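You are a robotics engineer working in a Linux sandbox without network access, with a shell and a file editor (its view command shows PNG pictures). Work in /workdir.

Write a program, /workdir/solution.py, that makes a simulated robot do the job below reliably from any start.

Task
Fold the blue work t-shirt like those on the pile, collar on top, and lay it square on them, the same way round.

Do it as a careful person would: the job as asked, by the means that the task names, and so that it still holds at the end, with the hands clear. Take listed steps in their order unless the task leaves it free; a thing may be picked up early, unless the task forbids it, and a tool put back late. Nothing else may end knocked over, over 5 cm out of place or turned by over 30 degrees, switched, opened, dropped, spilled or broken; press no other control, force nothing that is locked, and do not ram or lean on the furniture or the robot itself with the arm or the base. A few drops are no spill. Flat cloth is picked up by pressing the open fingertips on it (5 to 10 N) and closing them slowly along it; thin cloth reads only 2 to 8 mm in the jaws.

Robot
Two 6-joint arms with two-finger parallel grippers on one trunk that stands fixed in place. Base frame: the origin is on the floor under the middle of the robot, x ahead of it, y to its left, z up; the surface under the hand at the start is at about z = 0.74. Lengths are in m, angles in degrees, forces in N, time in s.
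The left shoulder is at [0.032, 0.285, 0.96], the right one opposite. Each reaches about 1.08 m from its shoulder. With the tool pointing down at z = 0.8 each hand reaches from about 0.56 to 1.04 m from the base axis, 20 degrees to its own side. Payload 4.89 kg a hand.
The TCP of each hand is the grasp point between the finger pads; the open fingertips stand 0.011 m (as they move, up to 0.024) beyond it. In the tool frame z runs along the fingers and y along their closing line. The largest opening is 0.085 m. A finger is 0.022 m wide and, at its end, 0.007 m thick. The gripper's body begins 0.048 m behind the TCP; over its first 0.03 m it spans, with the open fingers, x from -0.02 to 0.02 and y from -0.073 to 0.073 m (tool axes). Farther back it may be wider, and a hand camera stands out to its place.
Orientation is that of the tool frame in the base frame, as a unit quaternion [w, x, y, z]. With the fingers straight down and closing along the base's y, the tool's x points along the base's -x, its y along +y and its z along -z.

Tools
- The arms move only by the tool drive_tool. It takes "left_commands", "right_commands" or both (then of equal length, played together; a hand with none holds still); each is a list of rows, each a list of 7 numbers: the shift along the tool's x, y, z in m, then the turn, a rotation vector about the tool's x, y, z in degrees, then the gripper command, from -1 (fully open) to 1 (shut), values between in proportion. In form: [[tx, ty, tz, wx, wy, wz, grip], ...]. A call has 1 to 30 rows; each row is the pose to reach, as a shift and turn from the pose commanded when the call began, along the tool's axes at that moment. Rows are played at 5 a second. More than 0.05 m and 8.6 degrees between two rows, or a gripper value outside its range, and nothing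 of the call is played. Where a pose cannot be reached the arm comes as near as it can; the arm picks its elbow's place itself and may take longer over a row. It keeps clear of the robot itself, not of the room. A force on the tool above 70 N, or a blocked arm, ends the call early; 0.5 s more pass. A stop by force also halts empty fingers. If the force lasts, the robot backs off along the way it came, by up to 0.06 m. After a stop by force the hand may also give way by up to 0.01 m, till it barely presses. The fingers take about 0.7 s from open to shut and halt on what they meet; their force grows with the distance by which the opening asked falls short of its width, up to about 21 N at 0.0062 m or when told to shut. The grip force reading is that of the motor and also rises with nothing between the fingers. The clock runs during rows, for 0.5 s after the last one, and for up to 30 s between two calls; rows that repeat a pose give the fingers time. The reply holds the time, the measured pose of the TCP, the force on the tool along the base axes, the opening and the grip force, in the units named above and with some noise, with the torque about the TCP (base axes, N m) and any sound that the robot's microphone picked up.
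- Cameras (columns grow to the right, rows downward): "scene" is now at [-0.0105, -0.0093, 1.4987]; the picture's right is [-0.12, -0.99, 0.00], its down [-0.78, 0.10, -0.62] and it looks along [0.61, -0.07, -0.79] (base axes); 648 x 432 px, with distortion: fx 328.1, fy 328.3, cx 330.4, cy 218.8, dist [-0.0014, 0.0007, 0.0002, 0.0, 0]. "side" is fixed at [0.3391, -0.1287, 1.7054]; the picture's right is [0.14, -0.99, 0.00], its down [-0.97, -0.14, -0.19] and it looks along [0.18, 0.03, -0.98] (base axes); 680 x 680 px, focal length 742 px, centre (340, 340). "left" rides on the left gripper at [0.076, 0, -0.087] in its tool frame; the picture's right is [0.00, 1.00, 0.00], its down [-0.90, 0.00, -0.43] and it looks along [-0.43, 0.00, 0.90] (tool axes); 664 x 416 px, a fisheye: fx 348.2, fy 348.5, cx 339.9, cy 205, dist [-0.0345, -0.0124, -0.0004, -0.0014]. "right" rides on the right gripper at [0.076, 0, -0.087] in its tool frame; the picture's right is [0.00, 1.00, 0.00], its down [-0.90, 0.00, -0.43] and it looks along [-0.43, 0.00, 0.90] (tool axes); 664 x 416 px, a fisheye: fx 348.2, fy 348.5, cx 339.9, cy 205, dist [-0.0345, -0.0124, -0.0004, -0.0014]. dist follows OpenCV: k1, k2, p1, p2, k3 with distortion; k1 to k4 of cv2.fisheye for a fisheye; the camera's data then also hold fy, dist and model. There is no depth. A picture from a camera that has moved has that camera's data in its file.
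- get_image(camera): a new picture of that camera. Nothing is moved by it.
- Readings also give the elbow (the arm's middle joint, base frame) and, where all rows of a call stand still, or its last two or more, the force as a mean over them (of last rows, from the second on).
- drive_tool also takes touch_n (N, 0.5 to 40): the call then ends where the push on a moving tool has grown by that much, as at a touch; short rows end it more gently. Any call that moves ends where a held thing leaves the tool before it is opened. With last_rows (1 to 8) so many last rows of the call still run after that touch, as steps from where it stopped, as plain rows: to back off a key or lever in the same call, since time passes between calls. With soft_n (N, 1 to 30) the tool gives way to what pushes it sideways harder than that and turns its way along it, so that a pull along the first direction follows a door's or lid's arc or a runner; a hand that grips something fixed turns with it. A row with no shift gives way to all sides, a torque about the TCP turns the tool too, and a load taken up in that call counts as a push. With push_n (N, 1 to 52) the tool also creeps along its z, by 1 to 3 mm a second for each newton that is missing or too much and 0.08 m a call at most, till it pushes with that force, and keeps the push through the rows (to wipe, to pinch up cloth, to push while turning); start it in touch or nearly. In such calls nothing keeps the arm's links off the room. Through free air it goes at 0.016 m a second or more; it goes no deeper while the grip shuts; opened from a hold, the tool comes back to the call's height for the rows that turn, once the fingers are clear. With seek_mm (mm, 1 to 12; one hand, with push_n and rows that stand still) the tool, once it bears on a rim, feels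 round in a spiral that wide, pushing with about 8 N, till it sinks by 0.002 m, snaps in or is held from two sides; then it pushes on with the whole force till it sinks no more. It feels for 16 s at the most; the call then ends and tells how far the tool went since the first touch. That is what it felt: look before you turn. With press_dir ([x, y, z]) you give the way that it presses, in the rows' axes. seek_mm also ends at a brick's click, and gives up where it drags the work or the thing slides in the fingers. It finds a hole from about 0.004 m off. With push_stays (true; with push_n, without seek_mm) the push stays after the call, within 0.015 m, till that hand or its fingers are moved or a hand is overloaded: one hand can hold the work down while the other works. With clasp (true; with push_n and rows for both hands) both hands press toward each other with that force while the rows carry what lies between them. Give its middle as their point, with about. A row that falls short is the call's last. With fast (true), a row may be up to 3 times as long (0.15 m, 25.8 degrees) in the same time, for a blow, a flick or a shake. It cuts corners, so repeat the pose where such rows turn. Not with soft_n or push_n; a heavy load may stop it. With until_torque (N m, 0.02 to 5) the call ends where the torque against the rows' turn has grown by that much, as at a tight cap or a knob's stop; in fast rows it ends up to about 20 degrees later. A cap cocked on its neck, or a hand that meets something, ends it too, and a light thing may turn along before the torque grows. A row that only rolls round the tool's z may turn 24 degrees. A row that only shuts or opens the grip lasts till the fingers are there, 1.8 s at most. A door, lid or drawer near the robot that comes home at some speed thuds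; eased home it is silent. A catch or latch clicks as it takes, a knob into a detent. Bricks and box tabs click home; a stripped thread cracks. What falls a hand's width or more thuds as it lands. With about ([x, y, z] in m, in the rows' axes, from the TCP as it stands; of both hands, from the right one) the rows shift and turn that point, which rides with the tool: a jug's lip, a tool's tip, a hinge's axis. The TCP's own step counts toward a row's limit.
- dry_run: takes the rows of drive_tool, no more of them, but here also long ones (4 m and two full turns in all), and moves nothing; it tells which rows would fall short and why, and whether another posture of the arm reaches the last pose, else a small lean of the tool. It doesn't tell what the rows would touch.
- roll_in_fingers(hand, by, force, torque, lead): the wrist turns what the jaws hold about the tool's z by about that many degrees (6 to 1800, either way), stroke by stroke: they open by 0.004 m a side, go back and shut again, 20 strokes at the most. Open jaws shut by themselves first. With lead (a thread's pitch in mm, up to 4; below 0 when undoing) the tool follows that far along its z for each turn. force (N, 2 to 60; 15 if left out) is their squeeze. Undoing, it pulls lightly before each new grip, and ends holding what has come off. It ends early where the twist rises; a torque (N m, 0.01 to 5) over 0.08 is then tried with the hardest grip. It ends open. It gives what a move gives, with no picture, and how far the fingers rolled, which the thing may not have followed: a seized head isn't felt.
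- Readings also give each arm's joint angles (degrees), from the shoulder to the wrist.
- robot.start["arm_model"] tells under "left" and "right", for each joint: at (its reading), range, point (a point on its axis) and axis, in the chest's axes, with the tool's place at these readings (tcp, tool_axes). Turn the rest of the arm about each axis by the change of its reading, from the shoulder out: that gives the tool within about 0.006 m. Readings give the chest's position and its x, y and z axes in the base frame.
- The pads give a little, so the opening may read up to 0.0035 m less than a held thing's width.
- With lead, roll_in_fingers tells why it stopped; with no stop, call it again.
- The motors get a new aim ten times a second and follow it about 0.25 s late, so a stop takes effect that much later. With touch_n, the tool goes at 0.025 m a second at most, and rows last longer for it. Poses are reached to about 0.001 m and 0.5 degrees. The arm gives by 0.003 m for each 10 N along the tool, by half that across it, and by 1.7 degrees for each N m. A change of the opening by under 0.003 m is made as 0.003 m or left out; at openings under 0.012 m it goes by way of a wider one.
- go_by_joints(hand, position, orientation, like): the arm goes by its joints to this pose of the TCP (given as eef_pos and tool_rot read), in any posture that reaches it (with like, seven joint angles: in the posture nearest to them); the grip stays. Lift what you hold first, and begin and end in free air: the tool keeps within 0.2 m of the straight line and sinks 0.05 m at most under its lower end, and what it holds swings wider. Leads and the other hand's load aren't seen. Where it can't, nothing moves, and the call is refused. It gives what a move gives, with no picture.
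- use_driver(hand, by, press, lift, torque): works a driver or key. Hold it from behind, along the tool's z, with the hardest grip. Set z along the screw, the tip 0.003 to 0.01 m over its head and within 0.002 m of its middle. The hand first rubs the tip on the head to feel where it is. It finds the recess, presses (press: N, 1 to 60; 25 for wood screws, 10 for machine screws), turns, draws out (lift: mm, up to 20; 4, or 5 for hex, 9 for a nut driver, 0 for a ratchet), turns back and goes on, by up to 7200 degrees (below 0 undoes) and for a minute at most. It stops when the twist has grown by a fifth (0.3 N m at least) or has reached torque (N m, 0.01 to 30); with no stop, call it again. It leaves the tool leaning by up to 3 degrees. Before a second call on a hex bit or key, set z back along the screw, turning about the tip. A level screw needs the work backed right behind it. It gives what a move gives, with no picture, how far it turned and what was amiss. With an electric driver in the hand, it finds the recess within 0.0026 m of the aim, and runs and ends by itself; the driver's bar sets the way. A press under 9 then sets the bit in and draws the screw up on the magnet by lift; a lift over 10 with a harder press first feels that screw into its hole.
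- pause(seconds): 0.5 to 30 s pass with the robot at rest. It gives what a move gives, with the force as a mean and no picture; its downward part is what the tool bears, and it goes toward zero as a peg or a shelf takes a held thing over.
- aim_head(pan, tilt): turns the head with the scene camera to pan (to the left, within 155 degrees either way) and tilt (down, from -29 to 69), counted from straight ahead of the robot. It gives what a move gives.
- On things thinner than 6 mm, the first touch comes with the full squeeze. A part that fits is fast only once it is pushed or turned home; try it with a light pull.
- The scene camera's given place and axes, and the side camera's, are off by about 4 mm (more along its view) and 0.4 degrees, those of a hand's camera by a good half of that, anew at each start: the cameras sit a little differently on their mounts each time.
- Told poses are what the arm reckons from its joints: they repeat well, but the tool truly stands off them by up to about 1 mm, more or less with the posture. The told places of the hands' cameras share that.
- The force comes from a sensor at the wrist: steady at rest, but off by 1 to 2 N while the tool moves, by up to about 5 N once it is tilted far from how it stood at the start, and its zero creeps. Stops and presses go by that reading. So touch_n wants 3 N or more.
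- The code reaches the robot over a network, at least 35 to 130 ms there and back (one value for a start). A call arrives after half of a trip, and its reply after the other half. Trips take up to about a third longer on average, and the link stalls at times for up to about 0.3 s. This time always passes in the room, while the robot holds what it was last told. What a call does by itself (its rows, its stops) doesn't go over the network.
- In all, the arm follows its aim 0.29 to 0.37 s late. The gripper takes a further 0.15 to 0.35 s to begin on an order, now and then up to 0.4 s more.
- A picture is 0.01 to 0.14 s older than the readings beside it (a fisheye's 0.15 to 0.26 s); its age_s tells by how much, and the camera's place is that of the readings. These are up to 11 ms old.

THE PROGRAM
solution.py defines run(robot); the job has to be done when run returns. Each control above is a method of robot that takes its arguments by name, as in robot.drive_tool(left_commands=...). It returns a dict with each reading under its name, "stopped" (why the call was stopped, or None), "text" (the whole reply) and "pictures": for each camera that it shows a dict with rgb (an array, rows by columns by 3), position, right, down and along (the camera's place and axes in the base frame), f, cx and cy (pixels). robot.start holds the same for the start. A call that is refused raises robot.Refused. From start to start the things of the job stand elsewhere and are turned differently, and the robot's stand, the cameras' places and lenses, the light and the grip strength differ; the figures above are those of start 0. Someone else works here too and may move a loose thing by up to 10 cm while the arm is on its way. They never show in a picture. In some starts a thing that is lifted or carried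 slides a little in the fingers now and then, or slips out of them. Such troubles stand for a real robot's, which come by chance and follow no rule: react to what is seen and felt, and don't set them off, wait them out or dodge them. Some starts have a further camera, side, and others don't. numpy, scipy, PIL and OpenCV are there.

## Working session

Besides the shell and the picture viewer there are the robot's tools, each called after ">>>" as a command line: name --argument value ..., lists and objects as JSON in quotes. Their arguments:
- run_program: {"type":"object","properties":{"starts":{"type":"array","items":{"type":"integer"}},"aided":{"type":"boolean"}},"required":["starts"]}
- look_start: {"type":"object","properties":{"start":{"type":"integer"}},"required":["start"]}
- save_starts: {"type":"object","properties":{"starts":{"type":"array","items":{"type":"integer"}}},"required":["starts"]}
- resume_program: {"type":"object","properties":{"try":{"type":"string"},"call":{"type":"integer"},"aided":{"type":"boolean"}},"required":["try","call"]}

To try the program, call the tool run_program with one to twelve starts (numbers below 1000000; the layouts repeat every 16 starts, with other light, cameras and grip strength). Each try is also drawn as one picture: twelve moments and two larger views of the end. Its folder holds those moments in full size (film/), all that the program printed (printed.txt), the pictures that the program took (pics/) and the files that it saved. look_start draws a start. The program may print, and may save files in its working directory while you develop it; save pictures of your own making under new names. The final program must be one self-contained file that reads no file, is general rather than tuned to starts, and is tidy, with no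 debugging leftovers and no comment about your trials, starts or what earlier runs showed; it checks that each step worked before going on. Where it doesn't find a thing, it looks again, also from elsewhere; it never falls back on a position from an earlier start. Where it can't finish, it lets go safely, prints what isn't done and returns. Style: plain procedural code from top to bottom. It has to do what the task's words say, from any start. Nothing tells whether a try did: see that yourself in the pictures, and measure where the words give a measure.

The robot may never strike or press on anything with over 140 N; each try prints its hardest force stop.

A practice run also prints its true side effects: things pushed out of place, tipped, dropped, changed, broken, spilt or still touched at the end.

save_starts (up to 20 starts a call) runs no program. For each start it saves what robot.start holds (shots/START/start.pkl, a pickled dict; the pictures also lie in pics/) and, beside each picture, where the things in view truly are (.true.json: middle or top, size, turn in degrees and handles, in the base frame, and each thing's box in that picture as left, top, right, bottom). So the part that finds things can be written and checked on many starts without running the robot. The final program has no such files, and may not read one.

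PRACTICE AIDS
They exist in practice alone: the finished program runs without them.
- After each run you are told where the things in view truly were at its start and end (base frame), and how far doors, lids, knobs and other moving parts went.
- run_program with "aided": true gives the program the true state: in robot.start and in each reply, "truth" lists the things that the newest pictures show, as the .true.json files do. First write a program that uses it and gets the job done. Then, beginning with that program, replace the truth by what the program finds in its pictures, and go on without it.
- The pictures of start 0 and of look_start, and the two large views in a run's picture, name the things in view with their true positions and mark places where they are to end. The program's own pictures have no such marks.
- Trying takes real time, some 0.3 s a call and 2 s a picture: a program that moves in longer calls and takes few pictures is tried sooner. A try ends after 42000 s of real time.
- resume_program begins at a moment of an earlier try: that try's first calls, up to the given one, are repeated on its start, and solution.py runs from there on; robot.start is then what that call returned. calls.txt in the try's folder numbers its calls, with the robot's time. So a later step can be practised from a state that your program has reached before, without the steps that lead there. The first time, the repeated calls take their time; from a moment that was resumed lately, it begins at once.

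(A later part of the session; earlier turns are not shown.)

```bash
cd /workdir && cat dev/fold.py
```

```text
# ---------------------------------------------------------------- folding

def in_hand():
    """Where the fingertips are over the bench, and how the tools are turned."""
    return {h: fingertips(h)[:2] for h in HANDS}, {h: pose(h)[1] for h in HANDS}


def set_free(way, width, sweep, sink=0.0, floor=TABLE):
    """Open the fingers so that those behind stay in place, sweep the cloth's end open along the way, sinking a little, and rise."""
    tips, turns = {h: fingertips(h) for h in HANDS}, in_hand()[1]
    for sweep in sweep * np.array([1, 0.85, 0.7, 0.5]):
        ends = carrying({h: tips[h] + at(way * (width / 2 + sweep), 0) for h in HANDS}, turns, way, 0, floor, {h: pose(h) for h in HANDS})
        if ends:
            break
    else:
        raise Trouble("there is no room to let go")
    note("sweep", sweep, *[f"{h} {turns[h][:, 2].round(2)} {ends[h][1][:, 2].round(2)}" for h in HANDS])  #dbg

    def finger(h, R, opened, on, up):
        return tips[h] + at(way * (opened / 2 + on), up + opened / 2 * abs(R[2, 1])) - R[:, 2] * fingertip(opened), R, opened

    move({h: [finger(h, turns[h], s * width, 0, 0) for s in (0.5, 1, 1)] + [finger(h, ends[h][1], width, sweep, up) for up in (-sink, 0.012, 0.05)]
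          for h in HANDS}, step=0.015)


def strip_x():
    return max(S["bench"]["front"] + FOLDED_WIDTH / 2 + 0.025, 0.61)


def long_edge(pic, fit, side):
    """The far (1) or near (-1) edge of the shirt."""
    toward = heading(fit[2])
    return edge_line(edge_scan(pic, placed(between([0.06 * side, 0.08], [0.06 * side, 0.6], 40), fit), side * leftward(toward), TABLE + 0.006), toward)


def fold_near_side(fit, corner, tip, far):
    """Draw the shirt nearer by its sleeve and hem corner and fold them over onto the back; returns the strip's fit."""
    inward = heading(fit[2] + 90)
    if not take_hold({"left": (tip, inward, 0.04), "right": (corner, heading(fit[2] + 135), 0.04)}, 15, S["near width"], S["near inset"], {h: inward for h in HANDS}):
        raise Trouble("the near side could not be taken")
    starts, turns = in_hand()
    flap = {h: (crossing(far, (starts[h], inward)) - starts[h]) @ inward - S["width"] for h in HANDS}
    pull = max(placed([0, 0.3], fit)[0] - strip_x(), 0.03)
    starts = {h: starts[h] - inward * pull + leftward(inward) * OUT[h] * 0.006 for h in HANDS}
    carry([({h: at(starts[h] + inward * pull * s, TABLE + 0.012) for h in HANDS}, turns, inward) for s in (0.9, 0.0)], 0.03)
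    fit = np.array([*(fit[:2] - inward * pull), fit[2]])
    middle = at(placed([0, 0.3], fit), TABLE)
    pic = head_picture(middle)
    far, toward = long_edge(pic, fit, 1)
    inward = leftward(toward)
    note("far fold", far, bearing(toward), "fit", fit, "flap", *flap.values())  #dbg
    topview("pulled", pic, lines=[[far - toward * 0.3, far + toward * 0.3]])  #dbg

    def swung(angle, short, up):
        tips = {h: at(starts[h] + inward * (flap[h] * (1 - np.cos(np.radians(angle))) - short[h]),
                      TABLE + up + S["near arc"] * flap[h] * np.sin(np.radians(angle))) for h in HANDS}
        return tips, turns, inward, S["near tip"] * angle / 180

    short = {"left": 0.05, "right": 0.035}
    carry([swung(a, {h: short[h] * a / 180 for h in HANDS}, 0.012 + 0.01 * a / 180) for a in (40, 75, 110, 145, 180)], 0.03)
    pic = head_picture(middle)
    near = long_edge(pic, fit, -1)
    for h in HANDS:
        short[h] -= np.clip(2 * ((far - crossing(near, (starts[h], inward))) @ inward - S["width"]), 0, 0.06)
    note("near fold", near[0], bearing(near[1]), "short", *short.values())  #dbg
    topview("rolled", pic, lines=[[far - toward * 0.3, far + toward * 0.3], [near[0] - near[1] * 0.3, near[0] + near[1] * 0.3]])  #dbg
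    carry([swung(180, short, 0.015)], 0.02)
    set_free(inward, 0.03, S["near sweep"])
    return np.array([*(far - inward * S["width"] / 2 + toward * ((fit[:2] - far) @ toward)), bearing(toward)])


def inspect_strip(guess):
    """The fit and the length of the shirt with its sides folded in."""
    pics = look_along(guess, {"left": [0, 0.16], "right": [0, 0.65]}, 0.085)
    topview("strip", pics["right"], other=pics["left"])  #dbg
    toward, outward = heading(guess[2]), leftward(heading(guess[2]))
    edges = {}
    for side in (1, -1):
        edges[side] = np.concatenate([edge_scan(pics[h], placed(between([0.03 * side, a], [0.03 * side, b], 16), guess), side * outward)
                                      for h, a, b in (("left", 0.07, 0.3), ("right", 0.44, 0.63))])
        note("strip side", side, [(round(float((p - guess[:2]) @ toward), 2), round(float((p - guess[:2]) @ outward), 3)) for p in edges[side][::3]])  #dbg
    lines = [edge_line(edges[side], toward) for side in (1, -1)]
    axis = ((lines[0][0] + lines[1][0]) / 2, unit(lines[0][1] + lines[1][1]))
    tops = edge_scan(pics["left"], placed(between([-0.11, 0.1], [0.11, 0.1], 45), guess), -toward)
    if len(tops) < 10:
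        raise Trouble("the collar is not in sight")
    fit = np.array([*(axis[0] + axis[1] * np.percentile((tops - axis[0]) @ axis[1], 5)), bearing(axis[1])])
    length = np.linalg.norm(crossing(hem_line(pics["right"], fit, -0.09, 0.09), axis) - fit[:2])
    note("strip", fit, "length", length, "width", (lines[0][0] - lines[1][0]) @ outward)  #dbg
    halves = np.abs((np.concatenate(list(edges.values())) - fit[:2]) @ leftward(axis[1]))
    note("halves", np.percentile(halves, [0, 10, 50, 90, 100]))  #dbg
    if np.percentile(np.abs(halves - FOLDED_WIDTH / 2), 90) > S["strip tol"] or abs(length - LENGTH) > 0.035:
        raise Trouble("the sides do not lie folded in evenly")
    return fit, length, [np.median((edges[side][-4:] - fit[:2]) @ leftward(axis[1])) for side in (1, -1)]


def hem_stations(fit, length, pull, starts):
    """The way of the hands that hold the hem: up, on by the pull, and over till they hover short of the shoulders."""
    way, start = -heading(fit[2]), (starts["left"] + starts["right"]) / 2
    part = length / 2 - 0.06
    path = [(0.0, 0.03)] + [(0.08 - on, 0.2) for on in np.linspace(min(pull, 0.08), pull, int(pull / 0.1) + 1)]
    path += [(part * (1 + along) - pull, up * part) for along, up in ((-0.3, 0.88), (0.2, 0.85), (0.5, 0.58), (0.7, 0.3))]
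    return [({h: at(starts[h] + unit(starts[h] - start) * S["pull"] / 2 + way * along, TABLE + up) for h in HANDS},
             {h: down(fit[2] + 90) for h in HANDS}, way) for along, up in path]


def find_shoulders(guess, span):
    """The middle between the points of the shoulders' edge that lie so far apart, as the hands above them see it."""
    toward, found = heading(guess[2]), []
    for h in HANDS:
        pic, outward = picture(h), OUT[h] * leftward(toward)
        save(h + "_look", pic["rgb"][..., ::-1])  #dbg
        side = edge_scan(pic, placed(between([0.09 * OUT[h], 0.06], [0.09 * OUT[h], 0.12]), guess), outward, TABLE + 0.008, 0.09)
        across = np.median((side - guess[:2]) @ outward) - (S["width"] - span) / 2 if len(side) else span / 2
        top = edge_scan(pic, placed(between([(across - 0.01) * OUT[h], 0.08], [(across + 0.01) * OUT[h], 0.08]), guess), -toward, reach=0.13)
        if len(top) < 3:
            raise Trouble("the shoulders are not in sight")
        found.append(np.median(top, 0))
    note("shoulders", *found, "guess", placed([0, top_edge(span / 2)], guess))  #dbg
    return np.mean(found, 0)


def lay_hem(guess, span):
    """Set the hem down short of the shoulders and open the fingers in front till they are past those; returns the jaws' places and turns."""
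    way, width = -heading(guess[2]), S["deep"] + S["over"]

    def finger(xy, R, on, up, opened, lean):
        tilt = turned(np.cross(at(way, 0), UP), lean)
        return touching(xy + way * (on - width / 2), tilt @ R, opened, up) + tilt @ at(way * opened / 2, 0), tilt @ R, opened

    near = [(-0.035, 0.07, 0.0, 10), (-0.012, 0.045, 0.0, 20), (-0.012, 0.045, 0.0, 20)]
    there = [(0.0, 0.018, s * width, 20) for s in (0, 0.33, 0.67, 1, 1, 1)] + [(0.0, 0.008, width, 0)]
    for path in (near, there):
        middle = find_shoulders(guess, span)
        guess = np.array([*(middle + way * top_edge(span / 2)), guess[2]])
        targets = {h: (middle + way * (width / 2 - S["deep"]) - OUT[h] * leftward(way) * span / 2, way) for h in HANDS}
        goals = grasp_turns(targets, 0, {h: way for h in HANDS}, {h: guess[2] + 90 for h in HANDS})
        if not goals or move({h: [finger(*goals[h], *step) for step in path] for h in HANDS}, 0.025):
            raise Trouble("the hem could not be set down")
    return goals


def fold_hem(fit, length, sides):
    """Lay the hem over the sleeves up to the shoulders and take those into the jaws as well; returns the length from there to the fold."""
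    way = -heading(fit[2])
    ways, yaws = {h: way for h in HANDS}, {h: fit[2] + 90 for h in HANDS}
    pull = max(fit[1] - max(left_end(S["pile"]) + 0.4, 0.33), 0.0)
    targets = {h: (placed([side - OUT[h] * S["hem side"], length], fit), way, 0) for h, side in zip(HANDS, sides)}
    if not any(take_hold(targets, leeway, S["hem width"], S["hem inset"], ways, 0.0, yaws) for leeway in (0, 30)):
        raise Trouble("the hem could not be taken")
    starts = in_hand()[0]
    span = np.linalg.norm(starts["left"] - starts["right"])
    note("hem pull", pull, *[f"{h} {pose(h)[1][:, 2].round(2)} {yaw_of(pose(h)[1]):.0f}" for h in HANDS])  #dbg
    carry(hem_stations(fit, length, pull, starts), 0.04)
    goals = lay_hem(np.array([*(fit[:2] - way * pull), fit[2]]), span)
    watch_hands("open")  #dbg
    pinch(goals, S["deep"] + S["over"], {h: -way for h in HANDS}, S["last raised"], (0.003, -0.001))
    return (length - S["hem inset"] - S["hem width"] / 2 - S["deep"] - top_edge(span / 2)) / 2 - 0.01


def watch_hands(name):  #dbg
    for h in HANDS: save(h + "_" + name, picture(h)["rgb"][..., ::-1])  #dbg


def watch(name, point):  #dbg
    pic = head_picture(point)  #dbg
    save("head_" + name, pic["rgb"][..., ::-1])  #dbg
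    if "side" in S["robot"].start["pictures"] or S.get("side"): save("side_" + name, S["robot"].get_image(camera="side")["pictures"]["side"]["rgb"][..., ::-1])  #dbg


# ---------------------------------------------------------------- the pile

def above_pile(fit):
    travel({"right": (*spot("right", at(placed([0, -0.17], fit), PILE_TOP + 0.36), fit[2]), 0.085)}, 0.2)
    return picture("right")


def measure_pile(guess):
    """The pile's middle and the bearing of its collar end, from the right hand's camera above it."""
    fit = np.array(guess, float)
    for attempt in range(3):
        pic = above_pile(fit)
        axis = heading(fit[2])
        try:
            sides = [edge_line(edge_scan(pic, placed(between([0.04 * s, -0.1], [0.04 * s, 0.1]), fit), s * leftward(axis), PILE_TOP - 0.01, 0.24), axis) for s in (1, -1)]
            near = edge_line(edge_scan(pic, placed(between([-0.12, -0.08], [0.12, -0.08], 20), fit), -axis, PILE_TOP - 0.01, 0.24), leftward(axis))
        except Trouble as t:
            note("pile trouble", t)  #dbg
            fit[:2] -= 0.04 * axis
            continue
        axis = unit(sides[0][1] + sides[1][1] - leftward(near[1]))
        corners = [crossing(side, near) for side in sides]
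        found = np.array([*(np.mean(corners, 0) + axis * FOLDED_LENGTH / 2), bearing(axis)])
        width = np.linalg.norm(corners[0] - corners[1])
        note("pile seen", found, width, S.get("piletruth"))  #dbg
        if np.linalg.norm(found[:2] - fit[:2]) < 0.05 and abs(width - FOLDED_WIDTH) < 0.04:
            return found
        fit = found
    raise Trouble("the pile cannot be made out")


def slide_pile(goal, tilt):
    """Push the pile sideways to the goal with both open fingertips against its foot."""
    start = S["pile"]
    side = -np.sign((goal[:2] - start[:2]) @ leftward(heading(start[2])))

    def finger(fit, gap, up):
        R = down(fit[2] - 90 * side, tilt)
        return touching(placed([side * (FOLDED_WIDTH / 2 + 0.011 + gap), 0], fit), R, 0.08, up), R, 0.08

    travel({"right": finger(start, 0.035, 0.12)}, 0.2, 0)
    move({"right": [finger(start, 0.035, 0.06), finger(start, 0.035, 0.006), finger(start, 0.005, 0.006)] + [finger(start + (goal - start) * s, 0, 0.006) for s in (0.25, 0.5, 0.75, 1)]}, step=0.025)
    move({"right": [finger(goal, 0.03, 0.008), finger(goal, 0.04, 0.16)]})
    S["pile"] = measure_pile(goal)


def hanging_at(middle, height, angle, span, turns, floor=TABLE):
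    """Poses that hold the packet's shoulders level about a middle, its collar end at this bearing; the turns are those for bearing 0."""
    tips = {h: at(middle + OUT[h] * leftward(heading(angle)) * span / 2, height) for h in HANDS}
    return tips, {h: turned(UP, angle) @ turns[h] for h in HANDS}, heading(angle), S["last tip"], floor


def draping(pile, span, turns, hang):
    """Poses that let the hanging packet down over the near edge of the pile and lay it on."""
    path = [(-0.02, hang + 0.03), (-0.02, hang - 0.02), (0.4 * hang, 0.75 * hang), (0.75 * hang, 0.4 * hang), (hang - 0.03, 0.05), (hang, S["last up"])]
    return [hanging_at(placed([0, along - hang + S["jaws"]], pile), PILE_TOP + up, pile[2], span + S["pull"], turns, PILE_TOP) for along, up in path]


def pile_in_reach(pile):
    """The nearest place to the left at which both hands can lay the shirt on the pile without leaning far."""
    turns = {h: down(90) for h in HANDS}
    start = carrying(*hanging_at(np.array([0.55, -0.2]), TABLE + 0.3, -20, 0.23, turns))
    for shift in [0.0, *np.arange(0.04, 0.7, 0.03)]:
        for turn in sorted({0.0, *np.clip(np.array([5, 14, 22]) - pile[2], 0, 120 * shift)}):
            trial = pile + [-0.12 * shift * (pile[2] > 0), max(shift - 0.02, 0), turn]
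            end = carrying(*hanging_at(placed([0, COLLAR_END], trial), PILE_TOP + 0.01, trial[2], 0.24, turns, PILE_TOP), start)
            if end and end["left"][1][2, 2] < -np.cos(np.radians(S["lean"])) and route(start, draping(trial + [0, 0, 3 * (shift > 0)], 0.225, turns, 0.275)):
                return pile + [0, shift, turn]
    raise Trouble("the pile is out of reach")


def lay_on_pile(angle, hang):
    """Lift the packet, whose fold lies at this bearing from the hands, and let it down on the pile with its other face up."""
    way = heading(angle)
    starts, turns = in_hand()
    start, span = (starts["left"] + starts["right"]) / 2, np.linalg.norm(starts["left"] - starts["right"])
    turns = {h: turned(UP, -angle) @ turns[h] for h in HANDS}
    ways = draping(S["pile"], span, turns, hang)
    goal, turn = np.mean(list(ways[0][0].values()), 0)[:2], wrap(S["pile"][2] - angle)
    note("last grip", start, span, hang)  #dbg
    rise = [hanging_at(start + way * d * hang, TABLE + up, angle, span + S["pull"], turns) for d, up in ((0.0, 0.03), (0.25, 0.65 * hang), (0.6, hang + 0.07))]
    start = start + way * 0.6 * hang
    carry(rise + [hanging_at(start + (goal - start) * s, TABLE + hang + 0.07, angle + turn * s, span + S["pull"], turns) for s in np.arange(1, 7) / 7] + ways[:1], 0.04, 3)
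    S["stacked"] = True
    carry(ways[1:], 0.025)
    watch_hands("down")  #dbg
    set_free(heading(S["pile"][2]), 0.035, S["last sweep"], S["last sink"], PILE_TOP)


def on_top(pic, across, along, z):
    """Places on the pile, across and along it from its middle, and what the picture shows there."""
    places = np.stack(np.meshgrid(across, along, indexing="ij"), -1)
    return places, *lookup(pic, level(placed(places, S["pile"]), z))


def top_view(z):
    """The places that the pile covers and those of the print on top of it."""
    pic = above_pile(S["pile"])
    save("pile", pic["rgb"][..., ::-1])  #dbg
    places, cloth, seen, tone = on_top(pic, *[np.arange(-0.28, 0.28, 0.002)] * 2, z)
    found = blobs(cloth, 5000)
    if not found:
        raise Trouble("the pile is not in sight")
    return places[found[0]], places[print_on(found[0], seen, tone)]


def find_collar():
    """The place on the pile of the shirt's top, going by the seam round its collar."""
    travel({"right": (*spot("right", at(placed([0, 0.1], S["pile"]), PILE_TOP + 0.16), S["pile"][2]), 0.085)}, 0.16, 2)
    pic = picture("right")
    save("collar", pic["rgb"][..., ::-1])  #dbg
    places, cloth, seen, tone = on_top(pic, np.arange(-0.13, 0.13, 0.001), np.arange(-0.02, 0.2, 0.001), PILE_TOP + 0.01)
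    plain = ~grown(~cloth | print_on(cloth, seen, tone), 7)
    if plain.mean() < 0.3:
        raise Trouble("the pile is not in sight")
    light = tone[..., 0] + tone[..., 2] / 2
    lines = cv2.GaussianBlur(light, (0, 0), 2.5) - light
    lines = np.float32(np.clip(lines / (2 * np.median(np.abs(lines[plain]))), -1, 1) * plain)
    arcs = [cv2.ellipse(np.zeros((201, 201), np.float32), (210, 100), (110, half), 0, 115, 245, 1) for half in (80, 85, 90, 95, 100)]
    match = np.max([cv2.filter2D(lines, -1, arc / arc.sum(), borderType=cv2.BORDER_CONSTANT) for arc in arcs], 0)
    top = places[np.unravel_index(match.argmax(), match.shape)] + [0, COLLAR_DEPTH]
    note("collar", top, match.max())  #dbg
    if match.max() < 0.45:
        raise Trouble("the collar does not lie open on top")
    return top


def stroke(start, shift):
    """Press both fingertips of the right hand lightly on the top layer at this place on the pile and draw it along."""
    R = down(S["pile"][2])
    first, last = (touching(placed(place, S["pile"]), R, 0.08, PILE_TOP - TABLE) for place in (start, start + shift))
    travel({"right": (first + 0.08 * UP, R, 0.08)}, 0.16, 0)
    move({"right": [(first + 0.014 * UP, R)]})
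    play(rows({"right": [(first - 0.004 * UP, R)]}, 0.002), touch_n=3.0)
    play(rows({"right": [(at(last, pose("right")[0][2]), R)]}, 0.008), push_n=S["press"])
    move({"right": [(last + 0.08 * UP, R)]})


def draw_collar():
    """Draw the slack out of the top layer till the collar lies over that of the shirt below."""
    top = find_collar()
    for _ in range(2):
        if top[1] < COLLAR_END - 0.011:
            stroke(top - [0, 0.03], [-top[0] / 2, COLLAR_END - top[1]])
            top = find_collar()
    if np.abs(top - [0, COLLAR_END]).max() > 0.02:
        raise Trouble("the collar does not lie over that of the shirt below")


def inspect_stack(before):
    """Check that nothing juts out over the pile and that the print lies where that of the shirt below did."""
    cloth, light = top_view(PILE_TOP + 0.012)
    jut = (np.abs(cloth).max(0) - [FOLDED_WIDTH / 2, FOLDED_LENGTH / 2]).max()
    note("stack", cloth.min(0), cloth.max(0), "print", len(light), len(before), np.median(light, 0) if len(light) else 0, np.median(before, 0))  #dbg
    if jut > S["jut tol"] or len(light) < 0.6 * len(before) or np.abs(np.median(light, 0) - np.median(before, 0)).max() > S["jut tol"]:
        raise Trouble("the shirt does not lie square on the pile")
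```

```bash
cd /workdir && cat dev/exp.py dev/res.py; cat dev/grip.py
```

```text
def settings():  #dbg
    S.update(lays=0, until=330, first="right", taut=4.0, drag=0.14, drop=0.1, width=0.276, length=0.37, pull=0.008, lean=45, deep=0.066, over=0.008, jaws=0.095, press=3.0, neck=0.025)  #dbg
    S.update({"near width": 0.03, "near inset": 0.02, "near arc": 0.6, "near tip": 30, "near sweep": 0.04,  #dbg
              "hem side": 0.028, "hem width": 0.03, "hem inset": 0.018, "hem tip": 20, "hem sweep": 0.04,  #dbg
              "last width": 0.084, "last side": 0.116, "last raised": 0.003, "last tip": 10, "last up": 0.016, "last sweep": 0.065, "last sink": 0.008, "last short": 0.004,  #dbg
              "far tol": 0.025, "strip tol": 0.025, "packet tol": 0.03, "jut tol": 0.03,  #dbg
              "last yaw": {"left": 90, "right": 90}})  #dbg


# ---------------------------------------------------------------- the job

def fold_and_stack():
    """One go at the whole job, from a shirt that lies anyhow on the bench."""
    stack(*inspect_strip(fold_near_side(*spread_out())))


def stack(strip, length, sides):
    S["pile"] = measure_pile(S["pile"])
    if S["home"] is None:
        S["home"] = S["pile"]
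    goal = pile_in_reach(S["pile"])
    note("pile goal", goal)  #dbg
    if goal[1] > S["pile"][1]:
        slide_pile(goal, 0)
    before = top_view(PILE_TOP)[1]
    lay_on_pile(strip[2], fold_hem(strip, length, sides))
    withdraw(["left"])
    draw_collar()
    inspect_stack(before)


def put_down():
    """Bring a shirt that is still held, or that lies on the pile, back to the free part of the bench."""
    if S["stacked"] and not any(holds(h) for h in HANDS):
        withdraw(HANDS)
        for place in ([0, 0], [0.08, -0.12], [-0.08, -0.12]):
            goals = grasp_turns({"right": (placed(place, S["pile"]), heading(0))}, 90)
            if goals and not holds("right") and not hover(goals, 0.045):
                pinch(goals, 0.04, {"right": np.zeros(2)}, PILE_TOP - TABLE + 0.003)
    S["stacked"] = False
    hand = next((h for h in HANDS if holds(h)), None)
    if hand:
        let_go([OTHER[hand]])
        travel({OTHER[hand]: park(OTHER[hand])})
        S["shirt"] = np.array([strip_x() + 0.05, work_y(0.6)])
        move({hand: [spot(hand, at(xy, TABLE + up)) for xy, up in ((pose(hand)[0], 0.6), (S["shirt"], 0.7), (S["shirt"], 0.12))]})
        withdraw([hand])


def return_pile():
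    """Push the pile back to where it stood."""
    for _ in range(2):
        if S["home"] is not None and abs((S["home"] - S["pile"])[:2] @ leftward(heading(S["home"][2]))) > 0.025:
            withdraw(["left"])
            slide_pile(S["home"], 40)


def goes_well(step, *arguments):
    """Do a step; says what went wrong with it, if anything did."""
    try:
        step(*arguments)
    except (Trouble, S["robot"].Refused) as trouble:
        print("Trouble:", trouble)
        note("TROUBLE", trouble)  #dbg
        return False
    return True


def find_things():
    S["shirt"] = survey()
    S["room"] = max(left_end(S["pile"]) + 0.11, left_end(pile_in_reach(S["pile"])) + 0.05)


def run(robot):
    begin(robot)
    settings()  #dbg
    if robot.start["time_s"] > 1: return resumed()  #dbg
    if not goes_well(find_things):
        print("Not done: the shirt is neither folded nor on the pile.")
        return
    done = goes_well(fold_and_stack)
    while not done and time_left():
        if S["stacked"]: break  #dbg
        goes_well(put_down)
        goes_well(return_pile)
        goes_well(withdraw, HANDS)
        done = goes_well(fold_and_stack)
    if any(holds(h) for h in HANDS):
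        goes_well(put_down)
    if not goes_well(return_pile):
        print("Not done: the pile may not be back in its place.")
    goes_well(withdraw, HANDS)
    watch("end", at(S["pile"], TABLE))  #dbg
    print("The shirt lies folded on the pile." if done else "Not done: the shirt does not lie neatly folded on the pile.")


def resumed():
    S.update(pile=np.array([0.539, -0.483, -6.34]), bench={'front': 0.208, 'back': 0.994, 'left': 0.781, 'right': -0.926}, side=True)
    goes_well(lambda: stack(*inspect_strip(np.array([0.642, 0.464, -90.856]))))
    withdraw(HANDS)
    watch("end", at(S["pile"], TABLE))

# ---------------------------------------------------------------- taking hold of cloth

ANY_TIP = 0.1


def left_end(pile):
    return placed([FOLDED_WIDTH / 2, 0], pile)[1] + FOLDED_LENGTH / 2 * abs(heading(pile[2])[1])


def work_y(span):
    """Where along the bench something so wide lies clear of the pile and best in reach of both hands."""
    return float(max(min(0.0, S["bench"]["left"] - 0.1 - span / 2), left_end(S["pile"]) + 0.04 + span / 2))


def on_pile(xy):
    """The places on the bench that the pile covers or hides from the head."""
    d, axis = xy - S["pile"][:2], heading(S["pile"][2])
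    return (np.abs(d @ axis - 0.03) < FOLDED_LENGTH / 2 + 0.06) & (np.abs(d @ leftward(axis) + 0.02) < FOLDED_WIDTH / 2 + 0.05)


def on_bench(xy):
    bench = S["bench"]
    return (xy[..., 0] > bench["front"] - 0.1) & (xy[..., 0] < bench["back"] + 0.2) & (xy[..., 1] < bench["left"] + 0.05) & ~on_pile(xy)


def shirt_in(pic):
    """The shirt's patch on the bench (or None), the cells that the picture shows, and their tones."""
    cloth, seen, tone = lookup(pic, level(GRID, TABLE + 0.004))
    free = on_bench(GRID)
    found = blobs(cloth & free, 0.004 / CELL ** 2)
    return (found[0] if found else None), seen & free, tone


def see_shirt(near):
    """The shirt on the bench as the head sees it."""
    for y in (near[1], near[1] + 0.4, near[1] - 0.4):
        pic = head_picture([near[0], y, TABLE])
        shirt, seen, tone = shirt_in(pic)
        if shirt is not None:
            S["dbgpic"] = pic  #dbg
            S["shirt"] = GRID[shirt].mean(0)
            return shirt, seen, tone
    raise Trouble("the shirt is not in sight")


def farthest(points, way, depth=0.012):
    along = points @ way
    return points[(along > along.max() - depth) & (np.linalg.norm(points - points[along.argmax()], axis=1) < 0.04)].mean(0)


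def touching(xy, R, width, up):
    """The TCP's place when the lowest point of the fingertips is so far above the bench at xy."""
    return at(xy, TABLE + up + 0.011 * abs(R[2, 0])) - R[:, 2] * fingertip(width)


def grasps(hand, xy, yaw, leeway, exact=False):
    """The ways in which a hand can put both fingertips on the bench at xy, the jaws closing about across yaw."""
    pan, found = bearing(xy - FOOT[hand][:2]), []
    pan = yaw if exact else pan + np.clip(wrap(yaw_of(pose(hand)[1]) - pan), -45, 45)
    for turn in range(-leeway, leeway + 1, 15):
        for tilt in range(-40, 41, 10):
            R = down(pan + wrap(yaw + turn - pan, 180), tilt)
            if xy[0] - 0.03 * abs(R[0, 1]) > S["bench"]["front"] + 0.005 and all(reaches(hand, touching(xy, R, 0.04, up), R) for up in (0, 0.12)):
                found.append((abs(turn) + 1.2 * abs(tilt), touching(xy, R, 0.04, 0.03), R))
    return found


def grasp_turns(targets, leeway, ways=None, yaws=None):
    """Places and turns of the tools for the targets (point, inward) at which the arms keep apart, or None."""
    places = {h: np.maximum(target[0], [S["bench"]["front"] + 0.018, -9]) for h, target in targets.items()}
    options = {h: [(0, *pose(h))] for h in HANDS}
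    for h, inner in toward_other(places).items():
        options[h] = grasps(h, places[h] + 0.018 * inner, yaws[h] if yaws else bearing(ways[h]) + 90 if ways else bearing(targets[h][1]), leeway, bool(yaws))
    poses = best_pair(options, 0.045, lambda h, p, R: (p + 0.09 * UP * (h in targets), R))
    return poses and {h: (places[h], poses[h][1]) for h in targets}


def hover(goals, width):
    """Bring open hands above their goals (place, turn)."""
    return travel({h: (touching(xy, R, width, 0.12), R, width) for h, (xy, R) in goals.items()})


def toward_other(places):
    """For two hands at work close together, the way from each to the other; else nothing."""
    near = len(places) == 2 and np.linalg.norm(places["left"] - places["right"]) < 0.3
    return {h: unit(places[OTHER[h]] - places[h])[:2] if near else np.zeros(2) for h in places}


def pinch(goals, width, inner, raised=0.0, descent=(0.04, 0.008, 0.002, -0.001)):
    """Press the open fingertips on the cloth and close them along the bench; a finger on a hand's inner side stays in place."""
    if move({h: [(touching(xy, R, width, up + raised), R, width) for up in descent] for h, (xy, R) in goals.items()}):
        return
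    parts = (0.75, 0.5, 0.25, 0.0, 0.0) if any(inner[h].any() for h in goals) else (0.6, 0.0)
    if play({h: [(touching(xy + inner[h] * width * (1 - s) / 2, R, s * width, raised - 0.001 * (s > 0)), R, s * width) for s in parts] for h, (xy, R) in goals.items()}):
        set_jaws(goals, 0.0)


def close_look(hand, point, inward, corner):
    """Where the hand's camera finds an edge or a corner that was seen from afar: (point, inward) or None."""
    pic = picture(hand)
    steps = np.arange(-0.12, 0.12, 0.0015)
    area = point + np.stack(np.meshgrid(steps, steps, indexing="ij"), -1)
    found = corner and blobs(lookup(pic, level(area, TABLE + 0.004))[0] & (np.linalg.norm(area - point, axis=-1) < corner + 0.02), 150)
    if found:
        points = area[found[0]]
        end = farthest(points, -inward, 0.004)
        if np.linalg.norm(end - point) < corner:
            return end, unit(points[np.linalg.norm(points - end, axis=1) < 0.035].mean(0) - end)
    if 0 < corner < ANY_TIP:
        return None
    ends = edge_scan(pic, between(*(point + 0.06 * inward + s * leftward(inward) for s in (-0.012, 0.012)), 7), -inward, reach=0.11)
    return (np.median(ends, 0), inward) if len(ends) > 2 else None


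def take_hold(targets, leeway=90, width=0.04, inset=0.014, ways=None, raised=0.0, yaws=None):
    """Pinch with each hand its target (point on the outline, inward, search radius for a corner or 0 for an edge).

    The jaws close along the edge, or else along the hand's way, which makes the pinch a hinge."""
    for deeper in (0.0, 0.004, 0.008):
        goals = grasp_turns(targets, leeway, ways, yaws)
        if not goals:
            note("no grasp", targets)  #dbg
            return False
        let_go(targets)
        if hover(goals, max(width, 0.045)):
            return False
        found = {h: close_look(h, *target) for h, target in targets.items()}
        for h in targets: note("target", h, *targets[h], "->", *(found[h] or ()))  #dbg
        if not all(found.values()):
            return False
        for h, (point, inward) in found.items():
            depth = inset / max(inward @ ways[h], 0.7) if ways else inset + 0.004 * (targets[h][2] > 0)
            found[h] = (point + inward * (depth + deeper), inward)
        goals = grasp_turns(found, leeway, ways, yaws)
        if not goals:
            return False
        pinch(goals, width, ways or toward_other({h: xy for h, (xy, _) in goals.items()}), raised)
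        targets = {h: target for h, target in targets.items() if not holds(h)}
        if not targets:
            return True
    return False


def let_go(hands):
    if any(S["jaw"][h] < 0.02 for h in hands):
        set_jaws(hands, 0.045)


def withdraw(hands):
    """Open, rise clear of the cloth and go aside."""
    let_go(hands)
    travel({h: park(h) for h in hands}, 0.16, 0)


def look_along(fit, stations, width, height=0.27):
    """The hands' pictures from above the shirt, so far down from its top, looking toward the collar."""
    let_go(stations)
    travel({h: (*spot(h, at(placed(place, fit), TABLE + height), fit[2] + 180), width) for h, place in stations.items()})
    return {h: picture(h) for h in stations}
```

```bash
cd /workdir && cat dev/spread.py
```

```text
# ---------------------------------------------------------------- opening the shirt up

AHEAD = {"left": 0.0, "right": 0.0}


def hanging(hands):
    """How far the shirt hangs below the hands; None where they have lost it."""
    top = np.mean([pose(h)[0] for h in hands], 0)
    pic = head_picture(top - UP * 0.3)
    ys = [pose(h)[0][1] for h in hands]
    y, depth = np.meshgrid(np.arange(min(ys) - 0.13, max(ys) + 0.13, 0.004), np.arange(0.0, top[2] - TABLE + 0.05, 0.004))
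    sheet = np.stack([0 * y + top[0], y, top[2] - depth], -1)
    cloth, seen, tone = lookup(pic, sheet)
    sight = sheet - pic["position"]
    behind = pic["position"] + sight * (TABLE - pic["position"][2]) / np.minimum(sight[..., 2:], -0.01)
    found = blobs(cloth & ~on_pile(behind[..., :2]), 300)
    if not found or not all(holds(h) for h in hands):
        return None
    note("hanging", float(depth[found[0]].max()), print_on(found[0], seen, tone).sum(), max(ys) - min(ys))  #dbg
    return float(depth[found[0]].max())


def first_grip():
    """Take a pointed lobe of the heap."""
    shirt, seen, _ = see_shirt(S["shirt"])
    for hand in (S["first"], OTHER[S["first"]]):
        R = leaned(hand, at(S["shirt"] - [0.08, 0], TABLE + 0.3), down(), 20)
        if R is not None:
            move({hand: [(at(S["shirt"] - [0.08, 0], TABLE + 0.3), R, 0.085)], OTHER[hand]: [park(OTHER[hand])]}, step=0.08, rest=1)
            close = shirt_in(picture(hand))
            if close[0] is not None and (close[0] & shirt).sum() > 0.6 * shirt.sum():
                shirt, seen = close[:2]
            break
    edge = outline(shirt)
    bend, blind = bends(edge), grown(~seen, 4)
    middle = box_of(edge)[0]
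    tips = [k for k in np.flatnonzero(bend >= ndimage.maximum_filter1d(bend, 11, mode="wrap")) if not blind[cell_of(edge[k])]]
    tips.sort(key=lambda k: abs(wrap(bearing(edge[k] - middle) + 130)) + max(0, 60 - bend[k]))
    note("tips", [(round(bearing(edge[k] - middle)), round(bend[k])) for k in tips])  #dbg
    for k in tips:
        inward = leftward(unit(edge[(k + 6) % len(edge)] - edge[k - 6]))
        if any(np.linalg.norm(edge[k] - p) < 0.03 for p in S["tried"]):
            continue
        for hand in (S["first"], OTHER[S["first"]]):
            if grasps(hand, edge[k], bearing(inward), 90):
                if np.linalg.norm(pose(OTHER[hand])[0] - park(OTHER[hand])[0]) > 0.05:
                    withdraw([OTHER[hand]])
                S["tried"].append(edge[k])
                return take_hold({hand: (edge[k], inward, 0.02 if bend[k] > 40 else 0)})
    S["tried"] = []
    return False


def second_grip(hand):
    """Let the shirt hang from one hand, trail its lowest tip on the bench and take that; returns the length between."""
    free, side = OTHER[hand], OUT[hand]
    x, y = max(S["bench"]["front"] + 0.11, 0.55), min(work_y(0.6), 0.22) + 0.08 * (hand == "right")
    p = pose(hand)[0]
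    let_go([free])
    move({hand: [spot(hand, at(p, max(p[2], 1.0))), spot(hand, [x, y + 0.1 * side, 1.3]), spot(hand, [x, y + 0.1 * side, 1.56])],
          free: [spot(free, at(pose(free)[0], 1.05)), park(free), park(free)]}, step=0.08, rest=2)
    depth = hanging([hand])
    if depth is None:
        return None
    S["shirt"], way = np.array([x, y]), [spot(hand, [x, y - 0.03 * side, TABLE + depth + 0.04])]
    for aside, lower in ((0.3, 0.22), (0.36, 0.36)):
        move({hand: way + [spot(hand, [x, y + aside * side, TABLE + max(depth - lower, 0.15)])]}, step=0.06)
        way = []
        cloth = lookup(head_picture([x, y, TABLE]), level(GRID, TABLE + 0.004))[0]
        found = blobs(cloth & on_bench(GRID) & (np.abs(GRID[..., 0] - x) < 0.2), 0.002 / CELL ** 2)
        if found and take_hold({free: (farthest(GRID[np.any(found, 0)], np.array([0, -side])), np.array([0, side]), ANY_TIP)}):
            S["newer"] = free
            return min(depth - 0.08, np.linalg.norm(pose("left")[0] - pose("right")[0]) + 0.15)
        withdraw([free])
    return None


def lift_and_stretch(span, yaws, drop):
    """Raise both hands before the head, the right one lower by drop, and draw them apart till the cloth between them is taut."""
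    x, y = max(S["bench"]["front"], 0.5), min(work_y(span), 0.3)
    z = {h: 1.4 + OUT[h] * drop / 2 for h in HANDS}
    ends = {h: spot(h, [x, y + OUT[h] * 0.42, z[h]], yaws[h]) for h in HANDS}
    starts = {h: pose(h)[0] for h in HANDS}
    goals = {h: np.array([x, y + OUT[h] * span / 2, z[h]]) for h in HANDS}
    middle = {h: spot(h, at((starts[h] + goals[h]) / 2, max(1.1, max(p[2] for p in starts.values()))),
                      yaws[h] + wrap(yaw_of(pose(h)[1]) - yaws[h]) / 2) for h in HANDS}
    lean = {h: max((ends[h][1], spot(h, goals[h], yaws[h])[1]), key=lambda R: R[2, 2]) for h in HANDS}
    move({h: [middle[h], (goals[h], lean[h])] for h in HANDS}, step=0.07, rest=1)
    if not both_hold():
        return False
    move({h: [(ends[h][0], lean[h])] for h in HANDS}, step=0.02, touch_n=S["taut"])
    return both_hold()


def lay_start():
    return max(S["bench"]["front"] - 0.08, 0.27)


def farthest_reach(y, height, yaws):
    """How far ahead both hands can hold the cloth at these places along the bench."""
    x = S["bench"]["back"] - 0.08
    while x > 0.6 and any(leaned(h, [x, y[h], TABLE + height], down(yaws[h]), 60) is None for h in HANDS):
        x -= 0.01
    return x


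def lay_end(depth):
    """Lower the lower part of the hanging shirt on the bench and trail it some way, so that its end lies open."""
    span = pose("left")[0][1] - pose("right")[0][1] - 0.015
    middle = work_y(max(span + 0.06, 0.66))
    y = {h: middle + OUT[h] * span / 2 for h in HANDS}
    x0, end = lay_start(), max(S["bench"]["front"] + 0.09, 0.42)
    x1 = min(farthest_reach(y, 0.25, AHEAD), end + depth - 0.05)
    height = float(np.clip(1.15 * depth - 0.92 * (x1 - end), 0.07, 0.4))
    stations = np.linspace([x0, depth + 0.03], [x1, height], 4)
    move({h: [spot(h, [x, y[h], TABLE + up]) for x, up in stations] for h in HANDS}, step=0.06)
    S["shirt"] = np.array([end + 0.15, middle])


def hem_corners(shirt, seen, depth):
    """The two corners of the laid shirt's near end, if that is straight and wide enough to be the hem.

    The side below the newer hold lies open; the other may be tucked under, which will do for the left one."""
    points = GRID[shirt]
    points = points[points[:, 0] < points[:, 0].min() + 0.17]
    left, right = (farthest(points, heading(a), 0.004) for a in (135, -135))
    along, width = unit(right - left), np.linalg.norm(right - left)
    edge = (outline(shirt) - left) @ np.array([along, leftward(along)]).T
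    edge = edge[(edge[:, 0] > 0.03) & (edge[:, 0] < width - 0.03) & (edge[:, 1] < 0.1)]
    if len(edge) < 10 or not 0.31 < width < 0.51 or depth < 0.46:
        return None
    rough = np.abs(edge[:, 1] - np.polyval(np.polyfit(*edge.T, 2), edge[:, 0])).max()
    note("hem?", width, rough, np.abs(edge[:, 1]).max(), along, S["newer"], grown(~seen, 4)[cell_of(left)])  #dbg
    if rough > 0.013 or np.abs(edge[:, 1]).max() > 0.056 or abs(along[0]) > 0.34:
        return None
    if width < 0.43 and grown(~seen, 4)[cell_of(left)]:
        return right - along * min(width + 0.05, 0.43), right
    return (left, right) if width > 0.43 or (S["newer"] == "right" and depth > 0.51) else None


def next_grip(shirt, hem):
    """Take the near end of the laid shirt: both corners where it is the hem, else its tip; returns the length held."""
    tip = farthest(GRID[shirt], heading(180))
    choices = [{h: (tip, heading(0), ANY_TIP)} for h in (OTHER[S["newer"]], S["newer"])]
    if hem:
        choices.insert(0, {h: (corner, heading(-45 * OUT[h]), 0.06) for h, corner in zip(HANDS, hem)})
    topview("hem" if hem else "tip", S["dbgpic"], hem or [tip])  #dbg
    targets = next((c for c in choices if grasp_turns(c, 90)), None)
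    if targets is None or not take_hold(targets):
        withdraw([h for h in HANDS if not holds(h)] or [S["newer"]])
        return None
    S["newer"] = next(iter(targets))
    line = pose("left")[0] - pose("right")[0]
    return np.hypot(line[1], abs(line[0]) + abs(line[2])) - (0.0 if len(targets) == 2 else 0.07)


def hem_to_side(shirt):
    """With the shirt laid collar first from its hem, move the left hand to the shoulder below the right."""
    edge = outline(shirt)
    peak = farthest(edge, heading(-168), 0.002)
    shoulder = edge[(np.abs(np.linalg.norm(edge - peak, axis=1) - 0.085) + (edge[:, 1] > peak[1])).argmin()]
    topview("collar", S["dbgpic"], [peak, shoulder])  #dbg
    if shoulder[0] - peak[0] > 0.07 or not 0.07 < peak[1] - pose("right")[0][1] < 0.26:
        note("no shoulder", peak, shoulder)  #dbg
        return False
    x = max(pose("right")[0][0] - 0.13, shoulder[0] + 0.27)
    move({h: [spot(h, [x, pose(h)[0][1] - 0.01 * OUT[h], TABLE + 0.08])] for h in HANDS}, step=0.06)
    let_go(["left"])
    move({"right": [spot("right", pose("right")[0] + [-0.02, -0.1, 0.03])],
          "left": [spot("left", pose("left")[0] + [-0.06, 0, 0.08])]}, step=0.06)
    return take_hold({"left": (shoulder, leftward(unit(shoulder - peak)), 0)}, 60)


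def find_side():
    """Pass the shirt from hold to hold till the right hand has a corner of the hem and the left the shoulder of that side."""
    span = hem = None
    while time_left():
        S["lays"] += 1  #dbg
        if span is None or not both_hold():
            if not any(holds(h) for h in HANDS) and not first_grip():
                withdraw(HANDS)
                continue
            hem, span = None, second_grip("left" if holds("left") else "right")
        depth = span and lift_and_stretch(span, AHEAD, 0.0) and hanging(HANDS)
        span = None
        if not depth:
            continue
        width = pose("left")[0][1] - pose("right")[0][1]
        by_hem = hem and depth > 0.55 and 0.3 < width < 0.53
        lay_end(depth)
        shirt, seen, _ = see_shirt(S["shirt"])
        hem = hem_corners(shirt, seen, depth)
        if (by_hem or not hem and depth > 0.64 and 0.41 < width < 0.53) and both_hold() and hem_to_side(shirt):
            return
        if both_hold():
            span = next_grip(shirt, hem)
    raise Trouble("the shirt could not be opened up")


def lay_side(depth, yaws, beyond):
    """Lay the shirt that hangs by a side with its collar to the left, that side folded over on top; returns its fit.

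    The right hand holds the hem so far beyond the side's fold. The shirt is trailed a little toward its
    collar, which keeps the free corner of the hem from curling."""
    span = np.linalg.norm(fingertips("left") - fingertips("right")) - 0.006
    drop = fingertips("left")[2] - fingertips("right")[2]
    top = max(S["room"] + LENGTH, min(0.3, S["bench"]["left"] - 0.08))
    y, x0 = {"left": top - 0.03, "right": top - 0.03 - span}, lay_start()
    fold = max(x0 + S["drag"], S["bench"]["front"] + 0.03) + PATTERN[:, 0].max() + FOLDED_WIDTH / 2
    fold = min(fold, farthest_reach(y, 0.05, yaws) - beyond / 2)
    ways = {}
    for h, extra in (("left", 0.0), ("right", beyond)):
        first, last = [x0, y[h] - 0.14 * (fold - x0), depth + 0.03 + OUT[h] * drop / 2], [fold + extra - 0.012, y[h] - OUT[h] * 0.003, 0.04]
        path = [*np.linspace(first, last, 4), [fold, y[h] - OUT[h] * 0.01, max(0.7 * extra, 0.02)], [fold - extra, y[h] - OUT[h] * 0.016, 0.012]]
        ways[h] = [spot(h, np.add(p, [0, 0, TABLE + 0.012]), yaws[h]) for p in path]
        ways[h] = [(p - R[:, 2] * fingertip(0.0) - 0.012 * UP, R) for p, R in ways[h]]
    move({h: way[:4] for h, way in ways.items()}, step=0.06)
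    move({h: way[4:] for h, way in ways.items()}, step=0.03)
    S["shirt"] = np.array([fold - FOLDED_WIDTH / 2, top - LENGTH / 2])
    return np.array([fold - FOLDED_WIDTH / 2, top, -90.0])


def inspect_side(guess):
    """Let go and look at a shirt laid with its collar to the left.

    Returns its fit, the near corner of the hem, the near sleeve's tip, the far fold, whether the print shows,
    and how far it is from lying flat, 1 being what will just do."""
    pics = look_along(guess, {"left": [-0.08, 0.19], "right": [-0.08, 0.78]}, 0.085)
    top, seen, tone = shirt_in(pics["left"])
    bottom = shirt_in(pics["right"])[0]
    if top is None or bottom is None:
        raise Trouble("the shirt did not come to lie open")
    fit, error = match_collar(top, seen, guess, (-0.2, 0.06))
    corner, tip = farthest(GRID[bottom], heading(guess[2] - 45), 0.004), farthest(GRID[top], heading(guess[2] - 95), 0.004)
    face_up = (print_on(top, seen, tone) & (np.linalg.norm(GRID - placed([0, 0.19], fit), axis=-1) < 0.11)).sum() > 30
    fit[2] = bearing(corner - fit[:2]) + np.degrees(np.arctan2(HALF_BODY, LENGTH))
    inward = heading(fit[2] + 90)
    far = np.concatenate([edge_scan(pics[h], placed(between([0.05, a], [0.05, b], 16), fit), inward) for h, a, b in (("left", 0.07, 0.3), ("right", 0.52, 0.65))])
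    faults = np.array([(error - 0.0025) / 0.0012, (np.linalg.norm(corner - fit[:2]) - np.hypot(HALF_BODY, LENGTH)) / 0.03,
                       np.linalg.norm(tip - placed(PATTERN[5] * [-1, 1], fit)) / 0.045, wrap(fit[2] - guess[2]) / 10,
                       np.abs((far - fit[:2]) @ inward - FOLDED_WIDTH / 2).max(initial=0) / S["far tol"]])
    faults[0], faults[4] = max(faults[0], 0), min(faults[4], 2)
    note("far", (far[::3] - fit[:2]) @ inward)  #dbg
    note("side", fit, "guess", guess, "faults", faults, "face", face_up, error)  #dbg
    topview("rough" if np.abs(faults).max() > 1 else "front" if face_up else "flat", pics["left"], [corner, tip], [placed(both_halves(PATTERN), fit)], other=pics["right"])  #dbg
    return fit, corner, tip, far, face_up, np.abs(faults).max()


def spread_out():
    """Bring the shirt to lie flat, print down, collar to the left and the far side folded in.

    Lifting it by the line of the near side's fold and laying it again turns it over, folds that side and smooths it."""
    while True:
        find_side()
        span, beyond = LENGTH - 0.07, HALF_BODY - 0.012 - FOLDED_WIDTH / 2
        yaws = {"left": np.clip(wrap(yaw_of(pose("left")[1]) - 90), -150, 90), "right": 45.0}
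        for lay in range(7):
            S["lays"] += 1  #dbg
            depth = lift_and_stretch(span, yaws, S["drop"] - beyond) and hanging(HANDS)
            if not depth:
                break
            fit, corner, tip, far, face_up, fault = inspect_side(lay_side(depth, yaws, beyond))
            if lay and fault < 1 and not face_up:
                return fit, corner, tip, edge_line(far, heading(fit[2]))
            if S["now"]["time_s"] > S["until"] + 80: raise Trouble("no time")  #dbg
            if fault > 2.3:
                withdraw(HANDS)
                take_hold({"left": (tip, heading(0), ANY_TIP)})
                break
            if not take_hold({"left": (placed([-FOLDED_WIDTH / 2 - 0.005, top_edge(FOLDED_WIDTH / 2)], fit), heading(fit[2] - 20), 0),
                              "right": (placed([-FOLDED_WIDTH / 2, LENGTH], fit), -heading(fit[2]), 0)}, 45):
                break
            span, beyond = np.linalg.norm(fingertips("left") - fingertips("right")), 0.0
            yaws = {h: yaw_of(pose(h)[1]) for h in HANDS}
```

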